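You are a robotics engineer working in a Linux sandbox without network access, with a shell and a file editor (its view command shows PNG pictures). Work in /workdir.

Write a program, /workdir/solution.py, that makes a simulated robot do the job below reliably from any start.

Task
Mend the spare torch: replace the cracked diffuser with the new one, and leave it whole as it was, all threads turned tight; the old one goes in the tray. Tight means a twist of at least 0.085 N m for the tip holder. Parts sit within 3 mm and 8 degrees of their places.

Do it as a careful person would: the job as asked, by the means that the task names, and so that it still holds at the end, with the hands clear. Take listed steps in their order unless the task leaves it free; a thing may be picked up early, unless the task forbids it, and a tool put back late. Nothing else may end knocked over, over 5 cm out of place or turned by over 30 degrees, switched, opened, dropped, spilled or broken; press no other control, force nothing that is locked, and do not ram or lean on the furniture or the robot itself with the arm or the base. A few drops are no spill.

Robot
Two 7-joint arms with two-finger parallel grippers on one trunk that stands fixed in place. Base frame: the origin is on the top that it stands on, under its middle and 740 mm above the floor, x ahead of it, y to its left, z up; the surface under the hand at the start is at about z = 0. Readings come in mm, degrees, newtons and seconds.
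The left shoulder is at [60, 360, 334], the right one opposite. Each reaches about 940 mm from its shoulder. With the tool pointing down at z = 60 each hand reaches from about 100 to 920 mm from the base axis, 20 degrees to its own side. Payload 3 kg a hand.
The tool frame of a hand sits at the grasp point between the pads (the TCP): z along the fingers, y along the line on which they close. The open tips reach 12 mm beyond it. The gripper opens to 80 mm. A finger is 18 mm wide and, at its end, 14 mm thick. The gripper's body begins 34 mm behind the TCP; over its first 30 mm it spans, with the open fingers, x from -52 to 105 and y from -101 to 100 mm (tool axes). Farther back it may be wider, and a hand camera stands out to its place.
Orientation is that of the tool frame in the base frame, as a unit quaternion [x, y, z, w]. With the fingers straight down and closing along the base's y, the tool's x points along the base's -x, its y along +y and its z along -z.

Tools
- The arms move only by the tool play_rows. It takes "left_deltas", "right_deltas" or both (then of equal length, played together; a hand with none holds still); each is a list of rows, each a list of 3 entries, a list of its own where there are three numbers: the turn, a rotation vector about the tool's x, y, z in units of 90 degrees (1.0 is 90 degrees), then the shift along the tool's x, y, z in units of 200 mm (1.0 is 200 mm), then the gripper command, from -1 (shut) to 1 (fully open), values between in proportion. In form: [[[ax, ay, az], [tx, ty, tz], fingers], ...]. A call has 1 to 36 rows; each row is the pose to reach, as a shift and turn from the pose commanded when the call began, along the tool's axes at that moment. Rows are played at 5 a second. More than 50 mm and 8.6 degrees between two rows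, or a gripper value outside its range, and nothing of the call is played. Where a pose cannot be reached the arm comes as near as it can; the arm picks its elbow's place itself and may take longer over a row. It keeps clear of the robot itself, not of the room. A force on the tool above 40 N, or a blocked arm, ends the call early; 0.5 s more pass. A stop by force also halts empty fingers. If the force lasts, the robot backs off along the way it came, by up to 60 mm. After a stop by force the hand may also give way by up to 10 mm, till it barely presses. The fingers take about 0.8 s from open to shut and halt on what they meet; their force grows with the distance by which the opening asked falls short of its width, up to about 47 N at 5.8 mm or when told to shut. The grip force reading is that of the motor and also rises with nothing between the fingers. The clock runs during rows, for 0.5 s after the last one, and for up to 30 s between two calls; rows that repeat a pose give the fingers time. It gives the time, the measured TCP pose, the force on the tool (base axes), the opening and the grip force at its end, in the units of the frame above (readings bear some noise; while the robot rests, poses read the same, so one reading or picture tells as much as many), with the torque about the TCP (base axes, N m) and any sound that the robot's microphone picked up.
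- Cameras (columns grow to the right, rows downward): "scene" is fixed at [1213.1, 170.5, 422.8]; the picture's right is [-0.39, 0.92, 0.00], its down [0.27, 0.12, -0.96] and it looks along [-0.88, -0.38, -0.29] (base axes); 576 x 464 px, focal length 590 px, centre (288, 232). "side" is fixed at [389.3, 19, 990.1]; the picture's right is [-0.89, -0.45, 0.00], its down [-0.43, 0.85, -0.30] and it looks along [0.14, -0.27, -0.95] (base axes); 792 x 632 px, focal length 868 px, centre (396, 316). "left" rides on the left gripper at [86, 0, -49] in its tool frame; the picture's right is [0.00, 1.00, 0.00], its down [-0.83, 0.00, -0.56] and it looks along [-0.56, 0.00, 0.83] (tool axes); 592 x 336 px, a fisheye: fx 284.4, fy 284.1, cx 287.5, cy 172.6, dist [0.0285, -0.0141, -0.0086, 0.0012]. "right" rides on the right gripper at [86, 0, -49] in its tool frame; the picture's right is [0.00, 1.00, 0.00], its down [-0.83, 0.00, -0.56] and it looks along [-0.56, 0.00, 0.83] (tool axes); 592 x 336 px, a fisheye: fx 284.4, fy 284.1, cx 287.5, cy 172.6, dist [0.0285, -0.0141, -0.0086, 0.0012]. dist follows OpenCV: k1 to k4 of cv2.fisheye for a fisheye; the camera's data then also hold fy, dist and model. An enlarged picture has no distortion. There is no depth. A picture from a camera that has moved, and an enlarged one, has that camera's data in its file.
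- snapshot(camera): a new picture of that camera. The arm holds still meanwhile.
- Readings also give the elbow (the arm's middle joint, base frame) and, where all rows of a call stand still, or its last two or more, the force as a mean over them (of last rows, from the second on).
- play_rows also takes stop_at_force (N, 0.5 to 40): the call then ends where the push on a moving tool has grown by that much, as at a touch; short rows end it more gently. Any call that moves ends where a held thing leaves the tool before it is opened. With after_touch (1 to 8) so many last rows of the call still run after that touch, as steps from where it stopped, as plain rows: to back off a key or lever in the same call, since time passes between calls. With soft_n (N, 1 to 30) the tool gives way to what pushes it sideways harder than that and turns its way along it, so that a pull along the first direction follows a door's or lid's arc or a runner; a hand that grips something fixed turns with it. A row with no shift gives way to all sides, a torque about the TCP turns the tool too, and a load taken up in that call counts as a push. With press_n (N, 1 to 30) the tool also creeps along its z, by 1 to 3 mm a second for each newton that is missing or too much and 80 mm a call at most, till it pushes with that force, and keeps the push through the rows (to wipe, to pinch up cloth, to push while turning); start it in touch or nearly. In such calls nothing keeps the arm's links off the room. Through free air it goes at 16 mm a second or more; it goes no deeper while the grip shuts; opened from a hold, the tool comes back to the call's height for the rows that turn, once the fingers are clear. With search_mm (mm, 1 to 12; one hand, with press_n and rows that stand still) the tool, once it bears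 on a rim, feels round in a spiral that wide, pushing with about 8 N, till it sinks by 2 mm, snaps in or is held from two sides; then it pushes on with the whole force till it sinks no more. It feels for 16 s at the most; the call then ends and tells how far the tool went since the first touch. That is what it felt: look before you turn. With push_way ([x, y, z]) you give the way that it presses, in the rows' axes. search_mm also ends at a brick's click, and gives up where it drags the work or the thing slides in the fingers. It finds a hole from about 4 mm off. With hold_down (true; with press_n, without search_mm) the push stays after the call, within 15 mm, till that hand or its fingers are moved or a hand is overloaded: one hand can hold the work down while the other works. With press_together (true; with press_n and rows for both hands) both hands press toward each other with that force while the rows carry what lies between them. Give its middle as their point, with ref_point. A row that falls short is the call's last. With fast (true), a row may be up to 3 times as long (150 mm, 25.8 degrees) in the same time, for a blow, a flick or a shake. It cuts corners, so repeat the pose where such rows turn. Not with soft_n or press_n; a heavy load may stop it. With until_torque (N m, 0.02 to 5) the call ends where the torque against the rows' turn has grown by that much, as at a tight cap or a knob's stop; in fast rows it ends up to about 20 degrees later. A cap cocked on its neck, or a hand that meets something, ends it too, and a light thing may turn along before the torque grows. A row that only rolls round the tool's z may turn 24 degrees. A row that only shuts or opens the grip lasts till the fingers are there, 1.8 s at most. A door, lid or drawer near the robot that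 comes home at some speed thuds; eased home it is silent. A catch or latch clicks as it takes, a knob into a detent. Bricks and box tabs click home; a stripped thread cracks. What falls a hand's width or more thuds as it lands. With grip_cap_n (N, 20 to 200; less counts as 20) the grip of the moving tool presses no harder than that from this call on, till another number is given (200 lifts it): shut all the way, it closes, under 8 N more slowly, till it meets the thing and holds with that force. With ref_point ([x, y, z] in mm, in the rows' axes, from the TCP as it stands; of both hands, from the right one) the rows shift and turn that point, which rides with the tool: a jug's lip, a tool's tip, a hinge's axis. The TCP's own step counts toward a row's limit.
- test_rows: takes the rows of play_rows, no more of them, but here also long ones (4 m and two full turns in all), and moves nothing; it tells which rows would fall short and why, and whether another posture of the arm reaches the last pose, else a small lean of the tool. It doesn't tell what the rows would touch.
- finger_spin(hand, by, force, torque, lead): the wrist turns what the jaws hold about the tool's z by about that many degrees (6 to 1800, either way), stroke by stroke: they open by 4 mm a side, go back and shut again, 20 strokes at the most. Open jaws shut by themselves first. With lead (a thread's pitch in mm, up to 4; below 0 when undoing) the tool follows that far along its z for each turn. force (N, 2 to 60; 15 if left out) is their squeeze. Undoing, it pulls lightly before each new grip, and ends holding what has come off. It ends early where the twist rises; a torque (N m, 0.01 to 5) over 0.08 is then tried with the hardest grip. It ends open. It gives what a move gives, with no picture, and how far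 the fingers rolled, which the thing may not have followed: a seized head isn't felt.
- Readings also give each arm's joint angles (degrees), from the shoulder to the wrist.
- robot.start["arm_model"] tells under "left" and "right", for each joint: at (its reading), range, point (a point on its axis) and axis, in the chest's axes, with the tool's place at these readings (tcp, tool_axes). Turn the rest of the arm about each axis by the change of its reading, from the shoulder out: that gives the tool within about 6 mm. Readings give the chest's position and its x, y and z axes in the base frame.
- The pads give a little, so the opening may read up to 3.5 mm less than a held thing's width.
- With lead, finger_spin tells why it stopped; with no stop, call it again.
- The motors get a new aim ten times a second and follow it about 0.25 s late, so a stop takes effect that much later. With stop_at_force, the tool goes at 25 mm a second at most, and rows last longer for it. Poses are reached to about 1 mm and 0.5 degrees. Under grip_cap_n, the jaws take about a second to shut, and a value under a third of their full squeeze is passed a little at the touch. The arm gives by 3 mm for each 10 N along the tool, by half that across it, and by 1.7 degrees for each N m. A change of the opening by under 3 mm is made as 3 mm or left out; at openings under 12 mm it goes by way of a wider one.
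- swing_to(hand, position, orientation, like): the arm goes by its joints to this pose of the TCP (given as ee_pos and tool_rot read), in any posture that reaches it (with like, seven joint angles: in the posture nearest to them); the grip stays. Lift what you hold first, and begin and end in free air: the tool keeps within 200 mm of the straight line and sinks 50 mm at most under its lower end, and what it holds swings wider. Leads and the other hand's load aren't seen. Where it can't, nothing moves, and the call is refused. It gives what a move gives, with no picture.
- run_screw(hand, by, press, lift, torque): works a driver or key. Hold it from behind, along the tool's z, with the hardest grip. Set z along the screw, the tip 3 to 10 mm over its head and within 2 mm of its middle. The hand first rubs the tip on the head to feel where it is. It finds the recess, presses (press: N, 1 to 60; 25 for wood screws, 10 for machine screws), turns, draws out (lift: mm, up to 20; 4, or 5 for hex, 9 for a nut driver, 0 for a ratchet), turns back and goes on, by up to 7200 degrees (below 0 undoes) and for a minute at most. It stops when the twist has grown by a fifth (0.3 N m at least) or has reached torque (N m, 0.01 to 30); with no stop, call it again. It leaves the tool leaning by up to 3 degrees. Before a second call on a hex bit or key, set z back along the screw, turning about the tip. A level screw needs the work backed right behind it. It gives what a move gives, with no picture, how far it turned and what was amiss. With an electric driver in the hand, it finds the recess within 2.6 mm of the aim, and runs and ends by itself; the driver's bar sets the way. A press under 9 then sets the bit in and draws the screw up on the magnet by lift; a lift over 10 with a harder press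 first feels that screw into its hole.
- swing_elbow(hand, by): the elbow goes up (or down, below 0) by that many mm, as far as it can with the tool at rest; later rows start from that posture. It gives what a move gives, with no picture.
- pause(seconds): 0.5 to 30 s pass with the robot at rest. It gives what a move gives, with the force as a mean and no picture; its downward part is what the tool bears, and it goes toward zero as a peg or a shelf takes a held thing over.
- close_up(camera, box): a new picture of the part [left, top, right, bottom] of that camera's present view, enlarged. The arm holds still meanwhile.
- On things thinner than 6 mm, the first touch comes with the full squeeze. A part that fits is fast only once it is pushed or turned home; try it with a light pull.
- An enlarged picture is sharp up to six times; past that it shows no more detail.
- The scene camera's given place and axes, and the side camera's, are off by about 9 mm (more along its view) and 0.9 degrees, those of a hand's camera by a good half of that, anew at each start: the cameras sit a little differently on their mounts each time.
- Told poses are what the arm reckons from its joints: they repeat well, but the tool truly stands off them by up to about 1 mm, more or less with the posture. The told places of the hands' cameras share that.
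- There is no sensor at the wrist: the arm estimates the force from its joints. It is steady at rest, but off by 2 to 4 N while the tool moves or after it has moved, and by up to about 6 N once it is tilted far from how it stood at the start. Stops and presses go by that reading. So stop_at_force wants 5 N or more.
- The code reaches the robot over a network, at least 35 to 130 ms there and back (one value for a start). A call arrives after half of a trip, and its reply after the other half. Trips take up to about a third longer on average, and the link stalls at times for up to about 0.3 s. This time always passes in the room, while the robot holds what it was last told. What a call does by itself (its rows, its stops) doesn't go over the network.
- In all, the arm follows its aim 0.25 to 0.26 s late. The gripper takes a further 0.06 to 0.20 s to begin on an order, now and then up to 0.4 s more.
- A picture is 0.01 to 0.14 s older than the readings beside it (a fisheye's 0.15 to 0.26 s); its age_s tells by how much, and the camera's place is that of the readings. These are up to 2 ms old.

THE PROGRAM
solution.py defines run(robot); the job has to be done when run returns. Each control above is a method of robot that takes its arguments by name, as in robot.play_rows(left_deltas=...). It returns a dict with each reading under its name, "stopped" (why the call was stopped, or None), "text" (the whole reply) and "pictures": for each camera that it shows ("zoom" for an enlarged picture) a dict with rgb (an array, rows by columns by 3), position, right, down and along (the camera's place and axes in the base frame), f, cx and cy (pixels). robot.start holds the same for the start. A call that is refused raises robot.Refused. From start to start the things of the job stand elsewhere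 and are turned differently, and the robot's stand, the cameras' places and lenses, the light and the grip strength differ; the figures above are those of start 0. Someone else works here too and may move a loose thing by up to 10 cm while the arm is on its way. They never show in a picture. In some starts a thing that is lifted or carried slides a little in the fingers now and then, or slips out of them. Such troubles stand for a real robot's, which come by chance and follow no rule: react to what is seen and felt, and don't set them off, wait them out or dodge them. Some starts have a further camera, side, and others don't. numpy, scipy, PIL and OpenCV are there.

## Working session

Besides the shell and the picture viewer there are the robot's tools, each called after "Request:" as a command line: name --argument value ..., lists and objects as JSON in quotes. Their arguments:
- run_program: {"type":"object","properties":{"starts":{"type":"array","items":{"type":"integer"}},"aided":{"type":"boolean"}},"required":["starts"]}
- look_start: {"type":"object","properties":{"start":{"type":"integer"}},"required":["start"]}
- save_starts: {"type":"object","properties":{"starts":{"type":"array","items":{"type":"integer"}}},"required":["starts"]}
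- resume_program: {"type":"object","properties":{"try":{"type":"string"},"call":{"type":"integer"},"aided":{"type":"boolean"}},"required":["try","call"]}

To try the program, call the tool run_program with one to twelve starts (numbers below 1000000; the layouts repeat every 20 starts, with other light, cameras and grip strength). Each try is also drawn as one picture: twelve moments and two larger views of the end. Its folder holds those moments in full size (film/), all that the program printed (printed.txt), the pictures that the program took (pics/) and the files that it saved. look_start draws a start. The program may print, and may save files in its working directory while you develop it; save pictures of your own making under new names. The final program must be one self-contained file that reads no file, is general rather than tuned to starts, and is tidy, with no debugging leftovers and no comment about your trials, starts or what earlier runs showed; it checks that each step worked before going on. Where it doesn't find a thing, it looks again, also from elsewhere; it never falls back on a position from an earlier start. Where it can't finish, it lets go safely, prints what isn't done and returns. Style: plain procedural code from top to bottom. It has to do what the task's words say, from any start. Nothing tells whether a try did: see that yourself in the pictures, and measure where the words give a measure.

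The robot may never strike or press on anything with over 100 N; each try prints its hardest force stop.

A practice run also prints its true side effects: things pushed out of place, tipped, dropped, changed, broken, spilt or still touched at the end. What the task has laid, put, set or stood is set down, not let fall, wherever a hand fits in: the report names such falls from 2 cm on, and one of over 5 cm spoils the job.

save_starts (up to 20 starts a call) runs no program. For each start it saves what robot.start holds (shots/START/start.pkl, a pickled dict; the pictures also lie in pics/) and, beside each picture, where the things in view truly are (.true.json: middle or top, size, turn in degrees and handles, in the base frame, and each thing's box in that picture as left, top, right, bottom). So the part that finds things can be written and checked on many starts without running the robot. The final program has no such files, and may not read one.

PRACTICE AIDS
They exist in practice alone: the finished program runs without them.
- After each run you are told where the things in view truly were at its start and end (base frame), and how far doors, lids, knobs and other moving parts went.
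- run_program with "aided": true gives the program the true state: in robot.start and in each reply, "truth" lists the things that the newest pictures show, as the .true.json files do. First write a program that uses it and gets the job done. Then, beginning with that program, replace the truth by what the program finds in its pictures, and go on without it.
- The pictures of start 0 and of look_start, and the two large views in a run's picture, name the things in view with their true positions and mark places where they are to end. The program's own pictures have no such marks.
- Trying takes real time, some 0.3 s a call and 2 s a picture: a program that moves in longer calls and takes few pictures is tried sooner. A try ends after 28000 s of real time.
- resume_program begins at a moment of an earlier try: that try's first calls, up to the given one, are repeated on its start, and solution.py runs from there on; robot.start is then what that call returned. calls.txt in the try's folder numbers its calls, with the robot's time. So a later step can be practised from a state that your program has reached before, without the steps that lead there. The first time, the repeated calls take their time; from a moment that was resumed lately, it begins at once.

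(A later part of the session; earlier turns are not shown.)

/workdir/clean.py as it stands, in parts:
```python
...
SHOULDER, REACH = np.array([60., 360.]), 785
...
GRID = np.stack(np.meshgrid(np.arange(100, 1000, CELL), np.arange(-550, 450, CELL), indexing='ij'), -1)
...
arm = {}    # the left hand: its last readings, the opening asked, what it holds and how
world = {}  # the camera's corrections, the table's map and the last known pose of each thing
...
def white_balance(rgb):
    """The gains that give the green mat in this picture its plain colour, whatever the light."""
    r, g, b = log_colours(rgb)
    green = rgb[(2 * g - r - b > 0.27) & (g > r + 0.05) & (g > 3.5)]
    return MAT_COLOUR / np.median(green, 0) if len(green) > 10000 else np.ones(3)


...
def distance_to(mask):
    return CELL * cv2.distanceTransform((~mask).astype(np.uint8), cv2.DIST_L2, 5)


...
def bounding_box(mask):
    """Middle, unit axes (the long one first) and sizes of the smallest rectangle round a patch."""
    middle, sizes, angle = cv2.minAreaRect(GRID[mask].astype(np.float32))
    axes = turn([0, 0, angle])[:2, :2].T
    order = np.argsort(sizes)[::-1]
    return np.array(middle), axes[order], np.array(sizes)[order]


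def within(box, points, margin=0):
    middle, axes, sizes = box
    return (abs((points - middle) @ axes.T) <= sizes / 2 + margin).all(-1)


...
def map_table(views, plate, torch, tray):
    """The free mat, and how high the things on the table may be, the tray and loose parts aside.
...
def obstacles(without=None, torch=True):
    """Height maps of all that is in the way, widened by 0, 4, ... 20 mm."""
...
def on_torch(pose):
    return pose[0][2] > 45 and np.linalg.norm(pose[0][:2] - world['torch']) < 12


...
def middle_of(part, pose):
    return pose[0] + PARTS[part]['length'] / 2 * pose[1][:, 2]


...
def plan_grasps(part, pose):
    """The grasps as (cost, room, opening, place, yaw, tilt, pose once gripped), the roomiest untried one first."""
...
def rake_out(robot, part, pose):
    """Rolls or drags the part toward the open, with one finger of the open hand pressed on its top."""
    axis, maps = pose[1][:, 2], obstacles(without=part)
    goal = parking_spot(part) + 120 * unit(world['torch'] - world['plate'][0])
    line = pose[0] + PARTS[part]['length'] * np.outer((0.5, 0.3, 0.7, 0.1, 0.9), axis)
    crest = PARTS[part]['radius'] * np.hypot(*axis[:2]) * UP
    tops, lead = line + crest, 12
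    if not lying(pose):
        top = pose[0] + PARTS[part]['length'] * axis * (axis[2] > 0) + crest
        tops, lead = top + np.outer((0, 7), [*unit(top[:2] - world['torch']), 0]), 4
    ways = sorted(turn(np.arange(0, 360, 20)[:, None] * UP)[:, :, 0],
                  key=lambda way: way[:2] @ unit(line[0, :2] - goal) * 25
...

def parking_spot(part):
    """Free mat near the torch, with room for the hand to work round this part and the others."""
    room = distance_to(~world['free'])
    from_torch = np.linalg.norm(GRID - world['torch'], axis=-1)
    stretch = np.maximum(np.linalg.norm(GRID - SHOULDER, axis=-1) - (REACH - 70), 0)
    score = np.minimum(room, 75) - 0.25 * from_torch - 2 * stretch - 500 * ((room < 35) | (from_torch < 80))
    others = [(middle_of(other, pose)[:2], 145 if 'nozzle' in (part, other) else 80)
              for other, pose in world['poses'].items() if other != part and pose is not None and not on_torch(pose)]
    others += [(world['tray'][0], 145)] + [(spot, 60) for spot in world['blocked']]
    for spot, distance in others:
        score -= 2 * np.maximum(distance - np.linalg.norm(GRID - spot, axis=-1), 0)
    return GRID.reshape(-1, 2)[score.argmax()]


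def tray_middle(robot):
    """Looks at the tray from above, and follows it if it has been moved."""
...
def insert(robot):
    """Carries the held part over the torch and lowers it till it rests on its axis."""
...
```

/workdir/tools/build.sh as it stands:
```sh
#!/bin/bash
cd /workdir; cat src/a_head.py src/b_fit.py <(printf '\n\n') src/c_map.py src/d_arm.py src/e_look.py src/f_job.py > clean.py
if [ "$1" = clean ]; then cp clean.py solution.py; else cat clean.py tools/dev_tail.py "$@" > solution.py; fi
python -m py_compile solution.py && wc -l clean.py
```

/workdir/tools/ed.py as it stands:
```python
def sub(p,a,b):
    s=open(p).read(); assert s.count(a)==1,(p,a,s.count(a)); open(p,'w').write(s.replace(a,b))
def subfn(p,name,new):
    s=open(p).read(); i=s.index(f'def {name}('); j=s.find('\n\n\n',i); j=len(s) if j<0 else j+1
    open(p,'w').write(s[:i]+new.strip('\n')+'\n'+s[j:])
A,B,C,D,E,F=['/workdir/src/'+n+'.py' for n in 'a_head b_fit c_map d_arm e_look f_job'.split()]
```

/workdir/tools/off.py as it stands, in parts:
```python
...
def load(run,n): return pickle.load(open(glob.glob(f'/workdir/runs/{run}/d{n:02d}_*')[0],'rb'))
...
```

```bash
cd /workdir; awk '/> pick_up/{f=1} f{print}' runs/041_start1079/log.txt | cut -c1-330 | head -30; for d in runs/033_start32 runs/033_start36 runs/033_start38 runs/019_start20 runs/019_start30; do echo == $d; grep -B4 -A3 -m1 "> recover" $d/log.txt | cut -c1-330; grep -A12 -m1 "> recover" $d/log.txt >/dev/null; awk '/> recover/{f=1} f&&/< locate/{print; exit}' $d/log.txt; done
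```

```text
> pick_up ['nozzle'] t=57.8 call=40
  #41 play_rows t=60.4 p=[474.5, -39.2, 175.2] yaw=-90.0 z=[-0.08 -0.24] F=[-1.7, -1.5, -3.1] Tz=0.01 o=42.5 g=0.1 q=[38, 17, 6, 122, -2, 42, -45]   
  #42 play_rows t=61.4 p=[475.1, -40.0, 166.5] yaw=-90.0 z=[-0.08 -0.24] F=[0.5, -0.5, -1.6] Tz=0.11 o=42.5 g=0.0 q=[38, 18, 6, 121, -2, 41, -45]   
  #43 play_rows t=64.9 p=[475.1, -39.0, 113.9] yaw=-90.0 z=[0.08 0.41] F=[0.8, -0.3, 0.1] Tz=0.12 o=42.5 g=0.0 q=[39, 24, 5, 122, -4, 35, -43] {'stop_at_force': 7}  
  #44 play_rows t=66.1 p=[475.0, -39.0, 113.8] yaw=-90.0 z=[0.16 0.49] F=[0.3, -0.2, 0.1] Tz=0.11 o=24.5 g=45.3 q=[39, 24, 5, 122, -4, 35, -43] {'grip_cap_n': 200}  
  #45 play_rows t=70.6 p=[475.1, -38.4, 223.6] yaw=-89.8 z=[0. 0.] F=[-0.3, -0.5, -4.6] Tz=0.02 o=24.5 g=44.5 q=[37, 12, 7, 120, -2, 48, -45]   ['heard: pop']
> look_in_hand [] t=70.6 call=45
   fit013 nozzle (0, 1.5, 27, 0, 0, 0) -> [475.09 -39.67 164.24] ax [0.03 0.51] spin 30.0 match 0.85 (0.6s)
< in hand [-1.24  0.   59.16] lean 0.5 moved 0.3
> set_down [] t=70.6 call=47
  #48 play_rows t=74.2 p=[473.9, 76.3, 222.9] yaw=-90.0 z=[ 0.   -0.16] F=[1.7, -1.8, -4.2] Tz=0.14 o=24.5 g=45.4 q=[31, 1, 4, 135, 0, 44, -56]   
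  #49 play_rows t=76.0 p=[474.4, 76.7, 97.3] yaw=-90.0 z=[ 0.   -0.16] F=[0.8, 0.0, -2.4] Tz=0.1 o=0.0 g=33.0 q=[31, 17, 4, 137, -2, 26, -54]  stopped in row 7 (left hand): the held thing left the tool; the commanded pose is now the measured one ['heard: thud']
> recover [] t=76.0 call=49
  pause ['heard: thud, thud']
  #51 play_rows t=78.8 p=[474.3, 76.7, 97.4] yaw=-90.0 z=[ 0.   -0.16] F=[0.8, 0.0, -2.6] Tz=0.09 o=9.9 g=0.0 q=[31, 17, 4, 137, -2, 26, -54]   
  #52 play_rows t=80.5 p=[474.3, 77.0, 133.2] yaw=-90.0 z=[ 0.   -0.16] F=[2.1, 0.9, -4.2] Tz=0.01 o=9.9 g=0.1 q=[30, 12, 4, 137, -1, 31, -55]   
> locate ['nozzle'] t=80.5 call=52
  #53 play_rows t=81.8 p=[474.1, 76.5, 165.0] yaw=-90.0 z=[ 0.   -0.16] F=[0.8, -0.3, -4.9] Tz=0.07 o=43.1 g=0.1 q=[30, 8, 4, 137, -1, 35, -55]   
  #54 play_rows t=82.8 p=[475.0, 76.8, 164.8] yaw=-90.0 z=[-0.16  0.32] F=[0.6, -0.7, -4.3] Tz=0.09 o=43.1 g=0.0 q=[30, 8, 4, 136, -1, 36, -55]   
   fit014 nozzle (18, 18, 0, 0, 0, 0) -> [466.25  58.16   0.  ] ax [0. 0.] spin 0.0 match 0.00 (0.8s)
  #57 play_rows t=88.5 p=[474.3, 77.1, 165.3] yaw=0.2 z=[ 0.34 -0.11] F=[0.7, 0.3, -2.0] Tz=0.03 o=43.1 g=0.1 q=[36, 7, -1, 137, 0, 35, 34]   
   fit015 nozzle (4.5, 3, 6, 8, 8, 0) -> [487.43 150.8    5.15] ax [  6.61 -56.28] spin 34.1 match 0.00 (2.4s)
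   fit016 nozzle (4.5, 3, 6, 8, 8, 0) -> [494.71  67.36  17.02] ax [-6.56 56.71] spin 34.5 match 0.00 (2.3s)
   fit017 nozzle (4.5, 3, 6, 8, 8, 0) -> [505.4   41.58  15.06] ax [-29.61   9.36] spin 42.0 match 0.11 (2.2s)
   fit018 nozzle (4.5, 3, 6, 8, 8, 0) -> [464.86  50.03  82.23] ax [27.58 -9.07] spin 42.0 match 0.10 (2.3s)
   fit019 nozzle (9, 9, 12, 0, 0, 0) -> [462.03  65.63  12.1 ] ax [0. 0.] spin 0.0 match 0.00 (1.7s)
  #60 play_rows t=105.3 p=[474.1, 77.0, 250.0] yaw=0.1 z=[-0.11  0.11] F=[0.7, -0.3, -0.9] Tz=0.03 o=43.1 g=0.1 q=[35, -2, -1, 134, 0, 48, 34]   
  #61 play_rows t=108.9 p=[444.8, 70.0, 330.0] yaw=-90.2 z=[ 0.16 -0.32] F=[0.5, 0.9, -3.0] Tz=-0.11 o=43.1 g=0.1 q=[40, -11, -3, 132, 0, 59, -53]   
   wide020
  #64 swing_elbow t=111.0 p=[444.8, 70.0, 329.9] yaw=-90.2 z=[ 0.08 -0.24] F=[0.5, 0.9, -3.0] Tz=-0.1 o=43.1 g=0.0 q=[40, -11, -3, 132, 0, 59, -53] {'by': 100}  ['left hand out of reach, approached as far as the arm can: row 1']
== runs/033_start32
  #40 play_rows t=64.2 p=[425.5, -89.9, 166.1] yaw=-89.8 z=[ 0.   -0.32] F=[-0.3, 0.5, 1.2] Tz=0.02 o=42.9 g=0.0 q=[41, 18, 10, 121, -5, 41, -36]   
  #41 play_rows t=67.9 p=[425.6, -89.1, 113.5] yaw=-89.8 z=[-0.24  0.08] F=[1.1, 0.7, 2.3] Tz=0.01 o=42.9 g=0.0 q=[43, 24, 8, 121, -5, 35, -35] {'stop_at_force': 7}  
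  #42 play_rows t=69.4 p=[425.5, -89.1, 113.6] yaw=-89.8 z=[-0.24  0.08] F=[0.1, 0.4, 2.3] Tz=0.01 o=24.6 g=51.0 q=[43, 24, 8, 121, -5, 35, -35] {'grip_cap_n': 200}  
  #43 play_rows t=72.2 p=[425.5, -89.3, 182.5] yaw=-89.8 z=[0.32 0.32] F=[0.8, 0.0, -0.3] Tz=-0.05 o=0.0 g=34.5 q=[42, 17, 9, 120, -4, 43, -36]  stopped in row 12 (left hand): the held thing left the tool; the commanded pose is now the measured one ['heard: pop']
> recover [] t=72.2 call=43
  #45 play_rows t=75.2 p=[425.6, -89.2, 182.1] yaw=-89.7 z=[0.32 0.33] F=[0.6, 0.0, 0.0] Tz=-0.05 o=9.9 g=0.0 q=[42, 17, 9, 120, -4, 43, -36]   
  #46 play_rows t=77.0 p=[425.4, -89.5, 217.8] yaw=-89.8 z=[0.32 0.32] F=[-1.6, -0.4, -0.5] Tz=-0.07 o=9.9 g=0.1 q=[42, 13, 9, 119, -3, 48, -36]   
> locate ['nozzle'] t=77.0 call=46
< locate nozzle [425.47 -89.4   66.23] [-0.02  0.04  1.  ]
== runs/033_start36
   fit046 nozzle (0, 1.5, 27, 0, 0, 0) -> [421.83  28.94  28.92] ax [-0.42 -0.16] spin 29.7 match 0.86 (0.8s)
< in hand [ 0.35  0.13 58.18] lean -0.1 moved 1.1
> insert [] t=536.1 call=202
  #203 play_rows t=539.5 p=[421.5, 28.4, 147.6] yaw=-90.4 z=[0.24 0.08] F=[0.7, 0.3, -0.6] Tz=-0.13 o=0.0 g=30.9 q=[14, 9, 28, 139, -9, 33, -42]  stopped in row 4 (left hand): the held thing left the tool; the commanded pose is now the measured one 
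> recover [] t=539.5 call=203
  #205 play_rows t=542.2 p=[421.7, 28.4, 147.4] yaw=-90.4 z=[0.24 0.08] F=[0.5, 0.1, -0.6] Tz=-0.13 o=9.9 g=0.1 q=[14, 10, 28, 139, -9, 33, -41]   
  #206 play_rows t=544.0 p=[421.2, 28.5, 184.0] yaw=-90.4 z=[0.24 0.08] F=[-0.3, 2.4, -1.3] Tz=-0.31 o=9.9 g=0.0 q=[13, 4, 30, 139, -4, 38, -45]   
> locate ['nozzle'] t=544.0 call=206
< locate nozzle [423.8   28.04   0.  ] [0. 0. 1.]
== runs/033_start38
   fit038 holder (0, 1.5, 22.0, 0, 0, 30) -> [445.53 -73.86  28.2 ] ax [-0.01  0.06] spin 30.2 match 0.80 (0.4s)
< in hand [ 0.28 -0.03 13.9 ] lean -0.1 moved 0.3
> insert [] t=347.0 call=150
  #151 play_rows t=350.1 p=[445.1, -74.0, 113.8] yaw=-89.6 z=[0.32 0.  ] F=[1.4, 0.5, -0.8] Tz=0.28 o=0.0 g=28.2 q=[41, 24, 7, 121, -6, 35, -37]  stopped in row 5 (left hand): the held thing left the tool; the commanded pose is now the measured one 
> recover [] t=350.1 call=151
  #153 play_rows t=352.9 p=[445.1, -74.0, 113.7] yaw=-89.6 z=[0.32 0.16] F=[1.5, 0.5, -0.5] Tz=0.26 o=10.0 g=0.0 q=[41, 24, 7, 121, -6, 35, -37]   
  #154 play_rows t=354.6 p=[444.8, -73.9, 149.6] yaw=-89.6 z=[0.32 0.16] F=[0.1, -0.4, -0.6] Tz=0.18 o=10.0 g=0.1 q=[40, 20, 8, 121, -5, 39, -38]   
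> locate ['holder'] t=354.6 call=154
< locate holder [445.76 -74.54   0.  ] [0. 0. 1.]
== runs/019_start20
== runs/019_start30
```

View /workdir/runs/041_start1079/film.png

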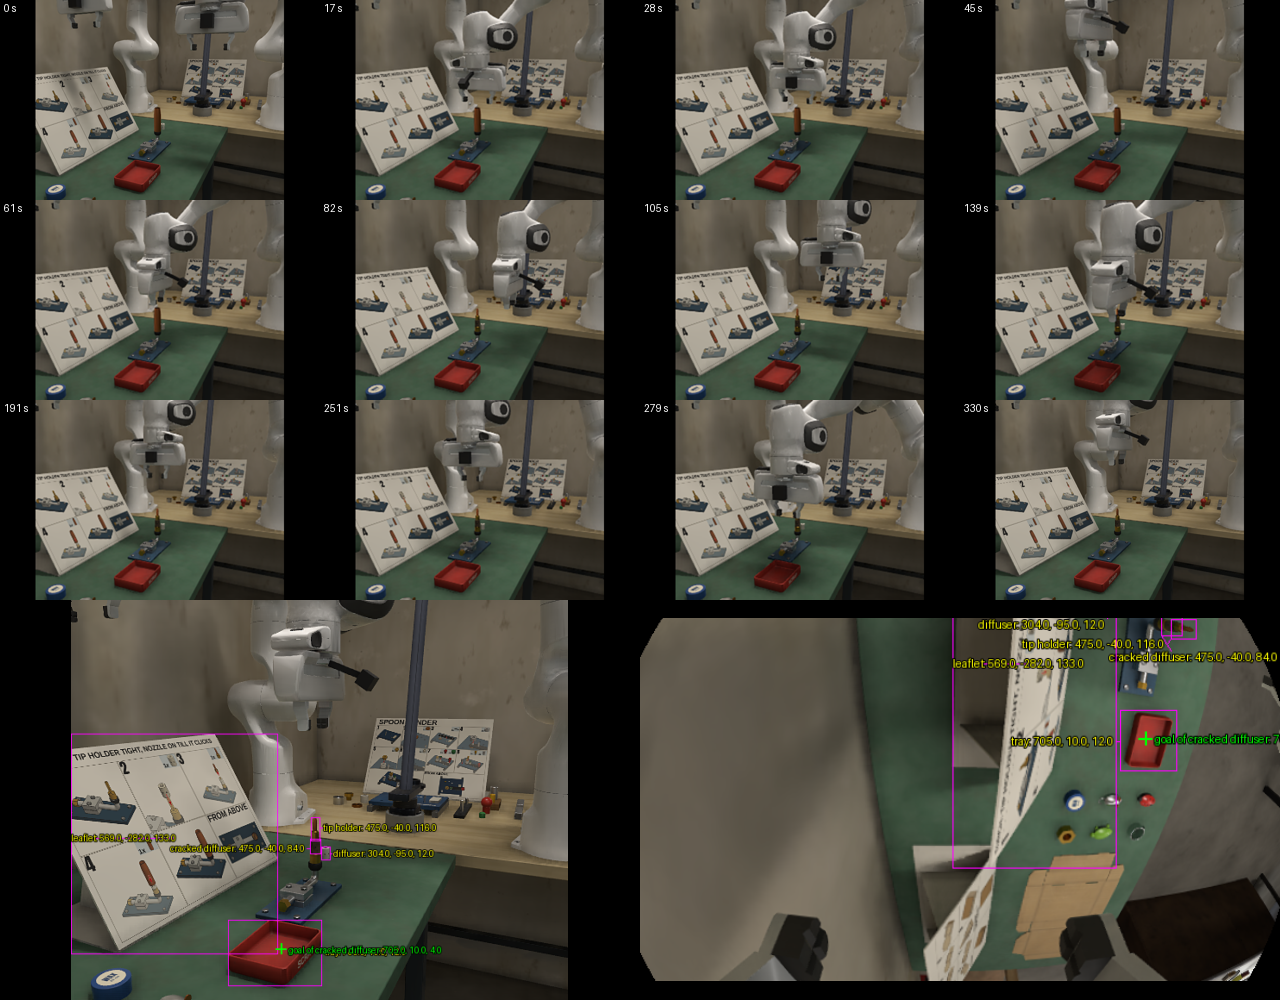

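```bash
cd /workdir; cat tools/x_cycle.py | head -70; cat runs/026_start*/printed.txt | head -60 | cut -c1-200
```

```text
# practice: cycle one part off and on with the fingers opened on the way
_C={'at':None,'n':0}
def _HOOK(r,name,kw):
    if name=='play_rows' and arm.get('holds') and _C['at'] is not None and 'left_deltas' in kw and len(kw)==1:
        rows=kw['left_deltas']
        if np.linalg.norm(rows[-1][1])*200<8: return
        if _C['n']==_C['at']:
            k=int(_C['rng'].integers(int(len(rows)*0.75) if _C['n']==0 else 0,len(rows))); last=rows[k]
            op=(arm['gap']+9)/40-1
            kw['left_deltas']=rows[:k+1]+[[last[0],last[1],op]]*3+[[last[0],last[1],-1]]*5
            _C['at']=None; _say(f"  PRACTICE DROP of {arm['holds']} call {_C['n']} row {k}/{len(rows)}")
        _C['n']+=1
def _run(robot):
    arm.update({'holds': None, 'grip': None, 'opening': 80.0, 'tilt asked': 0, 'snapped': False})
    world.update(mount=np.zeros(6), balance=np.ones(3), tray=None, poses=dict.fromkeys(('nozzle', 'holder', 'old', 'new')), blocked=[], tried=[])
    note(robot.start); _C['rng']=rng=np.random.default_rng(int(robot.start['pictures']['left']['rgb'].sum()))
    park_right_arm(robot); look_for_torch(robot); calibrate_camera(robot); survey(robot); locate(robot,'new')
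    try:
        for part in _BEFORE: take_off(robot,part)
        for k in range(_CYCLES):
            _C.update(at=int(rng.choice([0,1,1,1,1,2])),n=0); t0=_n['t']
            take_off(robot,_PART); p=world['poses'][_PART]
            print(f'cycle {k}: off at',middle_of(_PART,p).round(),'axis',p[1][:,2].round(2))
            put_on(robot,_PART); world['tried'].clear()
            print(f'cycle {k}: on, {_n["t"]-t0:.0f} s, truth',_n['truth'].get(_TRUE,{}).get('centre'))
    except (Unfinished,Setback) as e: print('FAILED',e)
    stand_clear(robot)
Setback: the gas nozzle slipped out of the fingers.
cycle 0: off at [446. -26.  42.] axis [0. 0. 1.]
cycle 0: on, 88 s, truth [426.0, -140.0, 97.0]
Setback: the gas nozzle slipped out of the fingers.
cycle 1: off at [ 429. -110.   50.] axis [0. 0. 1.]
cycle 1: on, 254 s, truth [425.0, -140.0, 97.0]
Setback: the gas nozzle slipped out of the fingers.
cycle 2: off at [447. -26.  42.] axis [0. 0. 1.]
cycle 2: on, 118 s, truth [425.0, -141.0, 96.0]
Setback: the gas nozzle slipped out of the fingers.
cycle 3: off at [446. -25.  42.] axis [0. 0. 1.]
cycle 3: on, 118 s, truth [425.0, -141.0, 97.0]
Setback: the gas nozzle slipped out of the fingers.
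cycle 0: off at [ 283. -139.   12.] axis [-1.    0.09  0.  ]
cycle 0: on, 162 s, truth [425.0, -90.0, 96.0]
Setback: the gas nozzle slipped out of the fingers.
cycle 1: off at [ 281. -157.   13.] axis [-0.94 -0.35  0.01]
Setback: the gas nozzle slipped out of the fingers.
cycle 1: on, 212 s, truth [425.0, -91.0, 96.0]
Setback: the gas nozzle slipped out of the fingers.
cycle 2: off at [346. -66.  12.] axis [-0.17  0.98 -0.01]
Setback: the gas nozzle did not go onto the torch.
cycle 2: on, 342 s, truth [425.0, -90.0, 97.0]
Setback: the gas nozzle slipped out of the fingers.
cycle 3: off at [ 352. -124.   13.] axis [-1.   -0.05 -0.01]
cycle 3: on, 182 s, truth [425.0, -90.0, 96.0]
Setback: the gas nozzle slipped out of the fingers.
cycle 0: off at [ 396. -223.   12.] axis [ 0.01 -1.    0.01]
Setback: the arm cannot reach there.
Setback: the gas nozzle cannot be held upright over the torch with this grip.
cycle 0: on, 326 s, truth [425.0, -91.0, 96.0]
Setback: the gas nozzle slipped out of the fingers.
cycle 1: off at [ 378. -199.   42.] axis [0. 0. 1.]
cycle 1: on, 92 s, truth [425.0, -90.0, 96.0]
Setback: the gas nozzle slipped out of the fingers.
cycle 2: off at [ 377. -217.   42.] axis [0. 0. 1.]
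cycle 2: on, 92 s, truth [425.0, -91.0, 96.0]
Setback: the gas nozzle slipped out of the fingers.
cycle 3: off at [ 113. -102.   10.] axis [ 0.06  1.   -0.04]
Setback: the arm cannot reach there.
Setback: the fingers met something on the way to the gas nozzle.
Setback: the arm cannot reach there.
cycle 3: on, 461 s, truth [425.0, -90.0, 97.0]
Setback: the gas nozzle slipped out of the fingers.
cycle 0: off at [446. -97.  12.] axis [ 0.71 -0.7   0.01]
Setback: the gas nozzle lay too tight to be gripped.
Setback: the gas nozzle lay too tight to be gripped.
Setback: the gas nozzle cannot be held upright over the torch with this grip.
Setback: the gas nozzle slipped out of the fingers.
Setback: the gas nozzle cannot be held upright over the torch with this grip.
Setback: the gas nozzle cannot be held upright over the torch with this grip.
Setback: the gas nozzle cannot be held upright over the torch with this grip.
Setback: the gas nozzle cannot be held upright over the torch with this grip.
Setback: the gas nozzle slipped out of the fingers.
cycle 0: on, 494 s, truth [475.0, -40.0, 96.0]
Setback: the gas nozzle slipped out of the fingers.
cycle 1: off at [309. -70.  12.] axis [-0.69  0.73 -0.  ]
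Setback: the gas nozzle slipped out of the fingers.
cycle 1: on, 233 s, truth [475.0, -41.0, 96.0]
Setback: the gas nozzle slipped out of the fingers.
```

```bash
cd /workdir; cat > /tmp/e.py <<'E'
exec(open('tools/ed.py').read())
subfn(F,'parking_spot','''def parking_spot(part):
    """Free mat near the torch, well away from the table's edge, with room for the hand to work round each part."""
    room = distance_to(~world['free'])
    from_edge = distance_to(~within(bounding_box(world['free']), GRID))
    from_torch = np.linalg.norm(GRID - world['torch'], axis=-1)
    stretch = np.maximum(np.linalg.norm(GRID - SHOULDER, axis=-1) - (REACH - 70), 0)
    score = np.minimum(room, 75) + (0.2 if part == 'holder' else 0.6) * np.minimum(from_edge, 200)
    score -= 0.25 * from_torch + 2 * stretch + 500 * ((room < 35) | (from_torch < 80))
    others = [(middle_of(other, pose)[:2], 145 if 'nozzle' in (part, other) else 80)
              for other, pose in world['poses'].items() if other != part and pose is not None and not on_torch(pose)]
    others += [(world['tray'][0], 145)] + [(spot, 60) for spot in world['blocked']]
    for spot, distance in others:
        score -= 2 * np.maximum(distance - np.linalg.norm(GRID - spot, axis=-1), 0)
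    return GRID.reshape(-1, 2)[score.argmax()]
''')
E
python /tmp/e.py; tools/build.sh; cat > tools/parks.py <<'E'
import sys,pickle,glob,os,json; sys.path.insert(0,'/workdir')
import clean as S, numpy as np, cv2
from multiprocessing import Pool
np.set_printoptions(precision=0,suppress=True,linewidth=200)
runs={}
for d in sorted(glob.glob('runs/0*_start*')):
    if os.path.exists(d+'/world.pkl') and 14<=int(d[5:8]): runs[int(d.split('start')[1])%20]=d
def job(s):
    w=pickle.load(open(runs[s]+'/world.pkl','rb')); S.world.clear(); S.world.update(w); S.world.update(blocked=[],tried=[]); S.arm.update(holds=None)
    vs=[pickle.load(open(f,'rb')) for f in sorted(glob.glob(runs[s]+'/f*_wide.pkl'))[1:3]]
    if int(runs[s][5:8])<34:
        G=S.white_balance(vs[0]['rgb']); vs=[{**v,'rgb':np.minimum(v['rgb']*G+0.5,255).astype(np.uint8)} for v in vs]
    W=S.world; W['free'],W['heights']=S.map_table(vs,W['plate'],W['torch'],W['tray'])
    T={}
    for c in ('left','right','side','scene'):
        if os.path.exists(f'shots/{s}/pics/000_{c}.true.json'): T.update({t['name']:t for t in json.load(open(f'shots/{s}/pics/000_{c}.true.json'))['things']})
    W['poses']['new']=(np.array([*T['diffuser']['centre'][:2],0]),np.eye(3))
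    edge=S.distance_to(~S.within(S.bounding_box(W['free']),S.GRID)); room=S.distance_to(~W['free']); out=f'{s:2d} '
    ij=lambda p:tuple(((p[:2]-S.GRID[0,0])/2).round().astype(int))
    for p in ('nozzle','holder'):
        sp=S.parking_spot(p); W['poses'][p]=(np.array([*sp,0]),np.eye(3)); out+=f"{p} {sp-W['torch']} edge {edge[ij(sp)]:.0f} room {room[ij(sp)]:.0f} | "
    for p in ('old','new','holder','nozzle'):
        pl=S.plan_grasps(p,W['poses'][p])[0]; out+=f' {p}: room {pl[1]:.0f} yaw {pl[4]:.0f} tilt {pl[5]}'
    h=S.obstacles()[0]; im=np.dstack([W['free']*60,np.clip(h,0,255),np.clip(h*6,0,255)]).astype(np.uint8)[:330,:420][::-1,::-1].copy(); cv2.putText(im,str(s),(3,14),0,0.5,(255,255,255))
    return out,cv2.resize(im,None,fx=0.75,fy=0.75,interpolation=cv2.INTER_AREA)
with Pool(6) as p: R=p.map(job,sorted(runs))
for o,_ in R: print(o)
ims=[i for _,i in R]
cv2.imwrite('/tmp/a.png',np.vstack([np.hstack(ims[i:i+5]) for i in range(0,len(ims),5)]))
E
python tools/parks.py
```

```text
1241 clean.py
 0 nozzle [-103.  -60.] edge 216 room 76 | holder [  1. 110.] edge 104 room 76 |  old: room 20 yaw -90 tilt 0 new: room 20 yaw -90 tilt 0 holder: room 20 yaw -120 tilt 0 nozzle: room 20 yaw -90 tilt 0
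 1 nozzle [ -5. -84.] edge 288 room 43 | holder [-93.  78.] edge 126 room 75 |  old: room 20 yaw -90 tilt 0 new: room 16 yaw -120 tilt 0 holder: room 20 yaw -60 tilt 0 nozzle: room 8 yaw -60 tilt 0
 2 nozzle [ -49. -112.] edge 262 room 75 | holder [-121.   14.] edge 188 room 76 |  old: room 20 yaw -90 tilt 0 new: room 16 yaw -45 tilt 0 holder: room 20 yaw -60 tilt 0 nozzle: room 20 yaw -75 tilt 0
 3 nozzle [-107.   -0.] edge 202 room 76 | holder [  75. -108.] edge 316 room 72 |  old: room 20 yaw -90 tilt 0 new: room 20 yaw -90 tilt 0 holder: room 16 yaw -180 tilt 0 nozzle: room 20 yaw -135 tilt 0
 4 nozzle [-106.   10.] edge 200 room 76 | holder [  88. -100.] edge 310 room 58 |  old: room 20 yaw -90 tilt 0 new: room 8 yaw -120 tilt 0 holder: room 8 yaw -120 tilt 0 nozzle: room 20 yaw -60 tilt 0
 5 nozzle [-105.  -22.] edge 200 room 52 | holder [ 49. 114.] edge 90 room 74 |  old: room 20 yaw -90 tilt 0 new: room 20 yaw -90 tilt 0 holder: room 20 yaw -120 tilt 0 nozzle: room 20 yaw -120 tilt 0
 6 nozzle [-107.   -0.] edge 205 room 76 | holder [  61. -108.] edge 320 room 66 |  old: room 20 yaw -90 tilt 0 new: room 20 yaw -90 tilt 0 holder: room 4 yaw -60 tilt 0 nozzle: room 20 yaw -135 tilt 0
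 7 nozzle [  69. -116.] edge 320 room 76 | holder [-107.   22.] edge 182 room 75 |  old: room 20 yaw -90 tilt 0 new: room 12 yaw -180 tilt 0 holder: room 20 yaw -60 tilt 0 nozzle: room 20 yaw -90 tilt 0
 8 nozzle [-103.  -16.] edge 204 room 76 | holder [  79. -116.] edge 318 room 75 |  old: room 20 yaw -90 tilt 0 new: room 8 yaw -90 tilt 0 holder: room 8 yaw -60 tilt 0 nozzle: room 20 yaw -120 tilt 0
 9 nozzle [-101.   -0.] edge 204 room 76 | holder [ 67. 106.] edge 100 room 76 |  old: room 20 yaw -90 tilt 0 new: room 20 yaw -90 tilt 0 holder: room 20 yaw -120 tilt 0 nozzle: room 20 yaw -135 tilt 0
10 nozzle [-110.  -38.] edge 200 room 62 | holder [ 28. 116.] edge 88 room 76 |  old: room 20 yaw -90 tilt 0 new: room 20 yaw -90 tilt 0 holder: room 20 yaw -120 tilt 0 nozzle: room 20 yaw -105 tilt 0
11 nozzle [-101.  -62.] edge 208 room 75 | holder [  51. -102.] edge 304 room 62 |  old: room 20 yaw -90 tilt 0 new: room 20 yaw -90 tilt 0 holder: room 8 yaw -120 tilt 0 nozzle: room 20 yaw -90 tilt 0
12 nozzle [-107.   -0.] edge 216 room 76 | holder [  1. 116.] edge 100 room 76 |  old: room 20 yaw -90 tilt 0 new: room 20 yaw -105 tilt 0 holder: room 20 yaw -120 tilt 0 nozzle: room 20 yaw -135 tilt 0
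13 nozzle [-107.    0.] edge 200 room 76 | holder [ 35. -96.] edge 300 room 54 |  old: room 20 yaw -90 tilt 0 new: room 20 yaw -90 tilt 0 holder: room 8 yaw -120 tilt 0 nozzle: room 20 yaw -135 tilt 0
14 nozzle [ -71. -133.] edge 240 room 76 | holder [  81. -109.] edge 324 room 68 |  old: room 20 yaw -90 tilt 0 new: room 20 yaw -45 tilt 0 holder: room 12 yaw -180 tilt 0 nozzle: room 20 yaw -15 tilt 0
15 nozzle [ 41. -78.] edge 280 room 36 | holder [-133.  -54.] edge 176 room 68 |  old: room 20 yaw -90 tilt 0 new: room 20 yaw -45 tilt 0 holder: room 20 yaw -60 tilt 0 nozzle: room 16 yaw -105 tilt 0
16 nozzle [  85. -106.] edge 308 room 64 | holder [-109.    4.] edge 198 room 76 |  old: room 20 yaw -90 tilt 0 new: room 16 yaw 15 tilt 0 holder: room 20 yaw 0 tilt 0 nozzle: room 20 yaw -90 tilt 0
17 nozzle [-103.  -52.] edge 204 room 75 | holder [  35. -102.] edge 306 room 60 |  old: room 20 yaw -90 tilt 0 new: room 20 yaw -90 tilt 0 holder: room 8 yaw -120 tilt 0 nozzle: room 20 yaw -105 tilt 0
18 nozzle [-107.    0.] edge 204 room 76 | holder [ -1. 114.] edge 104 room 76 |  old: room 20 yaw -90 tilt 0 new: room 20 yaw -90 tilt 0 holder: room 20 yaw -120 tilt 0 nozzle: room 20 yaw -135 tilt 0
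19 nozzle [ 83. -94.] edge 296 room 52 | holder [-105.   -2.] edge 204 room 75 |  old: room 20 yaw -90 tilt 0 new: room 20 yaw -90 tilt 0 holder: room 20 yaw 0 tilt 0 nozzle: room 0 yaw -120 tilt 0
```

View /tmp/a.png

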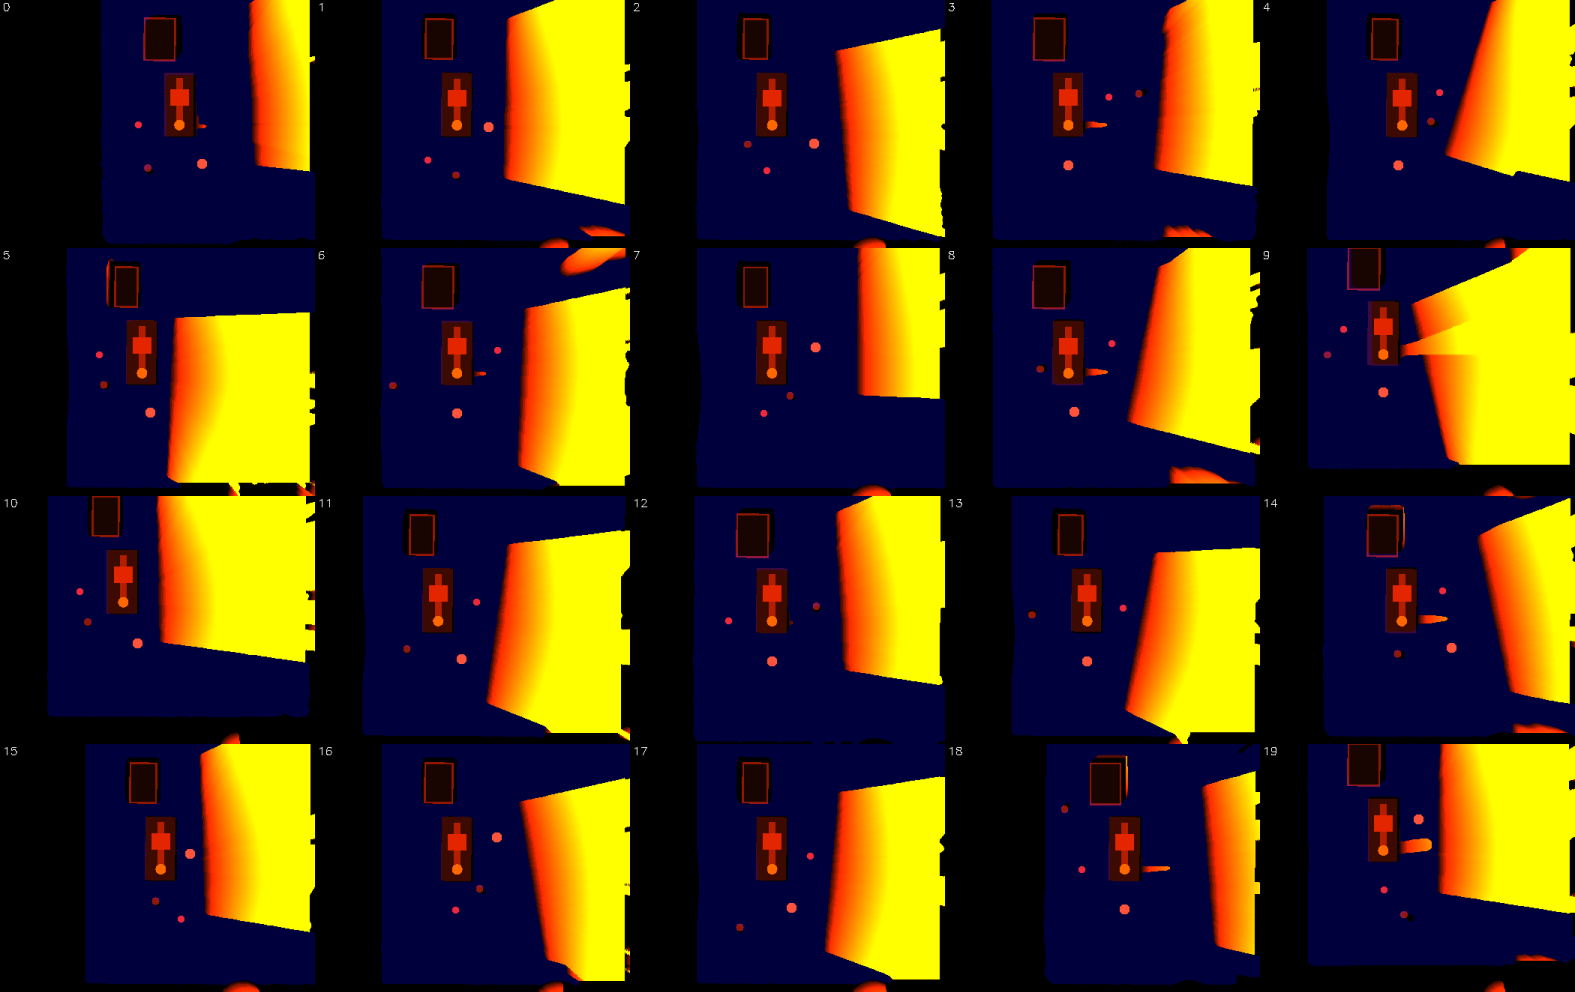

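```bash
cd /workdir; sed -i "s/sorted(glob.glob(runs\[s\]+'\/f\*_wide.pkl'))\[1:3\]/sorted(glob.glob(runs[s]+'\/f*_wide.pkl'))[1+(int(runs[s][5:8])>33):][:2]/" tools/parks.py; cat > /tmp/e.py <<'E'
exec(open('tools/ed.py').read())
sub(F,"score = np.minimum(room, 75) + (0.2 if part == 'holder' else 0.6) * np.minimum(from_edge, 200)","score = 1.5 * np.minimum(room, 75) + (0.15 if part == 'holder' else 0.6) * np.minimum(from_edge, 190)")
sub(F,"145 if 'nozzle' in (part, other) else 80","130 if 'nozzle' in (part, other) else 80")
E
python /tmp/e.py; tools/build.sh; python tools/parks.py
```

```text
1241 clean.py
 0 nozzle [-105.  -46.] edge 204 room 76 | holder [  1. 116.] edge 88 room 76 |  old: room 20 yaw -90 tilt 0 new: room 20 yaw -90 tilt 0 holder: room 20 yaw -120 tilt 0 nozzle: room 20 yaw -105 tilt 0
 1 nozzle [ -5. -84.] edge 288 room 43 | holder [-93.  78.] edge 126 room 75 |  old: room 20 yaw -90 tilt 0 new: room 16 yaw -120 tilt 0 holder: room 20 yaw -60 tilt 0 nozzle: room 8 yaw -60 tilt 0
 2 nozzle [-103.  -56.] edge 208 room 76 | holder [  15. -112.] edge 316 room 70 |  old: room 20 yaw -90 tilt 0 new: room 12 yaw -90 tilt 0 holder: room 8 yaw -120 tilt 0 nozzle: room 20 yaw -105 tilt 0
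 3 nozzle [-107.   -0.] edge 202 room 76 | holder [  -1. -116.] edge 310 room 75 |  old: room 20 yaw -90 tilt 0 new: room 20 yaw -90 tilt 0 holder: room 20 yaw -120 tilt 0 nozzle: room 20 yaw -135 tilt 0
 4 nozzle [-106.    0.] edge 200 room 76 | holder [ -0. 116.] edge 94 room 76 |  old: room 20 yaw -90 tilt 0 new: room 8 yaw -120 tilt 0 holder: room 20 yaw -120 tilt 0 nozzle: room 20 yaw -135 tilt 0
 5 nozzle [-115.    2.] edge 190 room 76 | holder [ 51. 116.] edge 88 room 76 |  old: room 20 yaw -90 tilt 0 new: room 20 yaw -90 tilt 0 holder: room 20 yaw -120 tilt 0 nozzle: room 16 yaw -120 tilt 0
 6 nozzle [-107.   -0.] edge 200 room 76 | holder [  31. -108.] edge 312 room 66 |  old: room 20 yaw -90 tilt 0 new: room 20 yaw -90 tilt 0 holder: room 8 yaw -120 tilt 0 nozzle: room 20 yaw -135 tilt 0
 7 nozzle [  51. -116.] edge 320 room 76 | holder [-107.   22.] edge 182 room 75 |  old: room 20 yaw -90 tilt 0 new: room 12 yaw -180 tilt 0 holder: room 20 yaw -60 tilt 0 nozzle: room 16 yaw -90 tilt 0
 8 nozzle [-107.    0.] edge 202 room 76 | holder [  53. -116.] edge 318 room 75 |  old: room 20 yaw -90 tilt 0 new: room 8 yaw -90 tilt 0 holder: room 20 yaw -120 tilt 0 nozzle: room 20 yaw -135 tilt 0
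 9 nozzle [-105.  -14.] edge 200 room 75 | holder [-79. 114.] edge 92 room 76 |  old: room 20 yaw -90 tilt 0 new: room 20 yaw -90 tilt 0 holder: room 20 yaw -120 tilt 0 nozzle: room 20 yaw -120 tilt 0
10 nozzle [-106.  -24.] edge 203 room 75 | holder [ 28. 116.] edge 88 room 76 |  old: room 20 yaw -90 tilt 0 new: room 20 yaw -90 tilt 0 holder: room 20 yaw -120 tilt 0 nozzle: room 20 yaw -120 tilt 0
11 nozzle [-105.  -44.] edge 204 room 76 | holder [  3. 116.] edge 86 room 76 |  old: room 20 yaw -90 tilt 0 new: room 20 yaw -90 tilt 0 holder: room 20 yaw -120 tilt 0 nozzle: room 20 yaw -105 tilt 0
12 nozzle [-107.   -0.] edge 200 room 76 | holder [ -41. -112.] edge 266 room 72 |  old: room 20 yaw -90 tilt 0 new: room 20 yaw -105 tilt 0 holder: room 8 yaw -60 tilt 0 nozzle: room 20 yaw -135 tilt 0
13 nozzle [-107.    0.] edge 200 room 76 | holder [101. 116.] edge 88 room 76 |  old: room 20 yaw -90 tilt 0 new: room 20 yaw -90 tilt 0 holder: room 20 yaw -120 tilt 0 nozzle: room 20 yaw -135 tilt 0
14 nozzle [   1. -117.] edge 312 room 76 | holder [-121.  -71.] edge 190 room 76 |  old: room 20 yaw -90 tilt 0 new: room 20 yaw -45 tilt 0 holder: room 20 yaw -60 tilt 0 nozzle: room 20 yaw -120 tilt 0
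15 nozzle [ 19. -78.] edge 280 room 35 | holder [-77.  96.] edge 106 room 75 |  old: room 20 yaw -90 tilt 0 new: room 20 yaw -45 tilt 0 holder: room 20 yaw -60 tilt 0 nozzle: room 0 yaw -105 tilt 0
16 nozzle [  67. -114.] edge 316 room 71 | holder [-109.    4.] edge 198 room 76 |  old: room 20 yaw -90 tilt 0 new: room 16 yaw 15 tilt 0 holder: room 20 yaw 0 tilt 0 nozzle: room 20 yaw -90 tilt 0
17 nozzle [-107.  -36.] edge 200 room 76 | holder [-75.  98.] edge 106 room 76 |  old: room 20 yaw -90 tilt 0 new: room 20 yaw -90 tilt 0 holder: room 20 yaw -60 tilt 0 nozzle: room 20 yaw -105 tilt 0
18 nozzle [-107.    0.] edge 204 room 76 | holder [ -1. 114.] edge 94 room 76 |  old: room 20 yaw -90 tilt 0 new: room 20 yaw -90 tilt 0 holder: room 20 yaw -120 tilt 0 nozzle: room 20 yaw -135 tilt 0
19 nozzle [-103.   56.] edge 146 room 76 | holder [-89. -74.] edge 220 room 68 |  old: room 20 yaw -90 tilt 0 new: room 20 yaw -90 tilt 0 holder: room 4 yaw -120 tilt 0 nozzle: room 20 yaw -75 tilt 0
```

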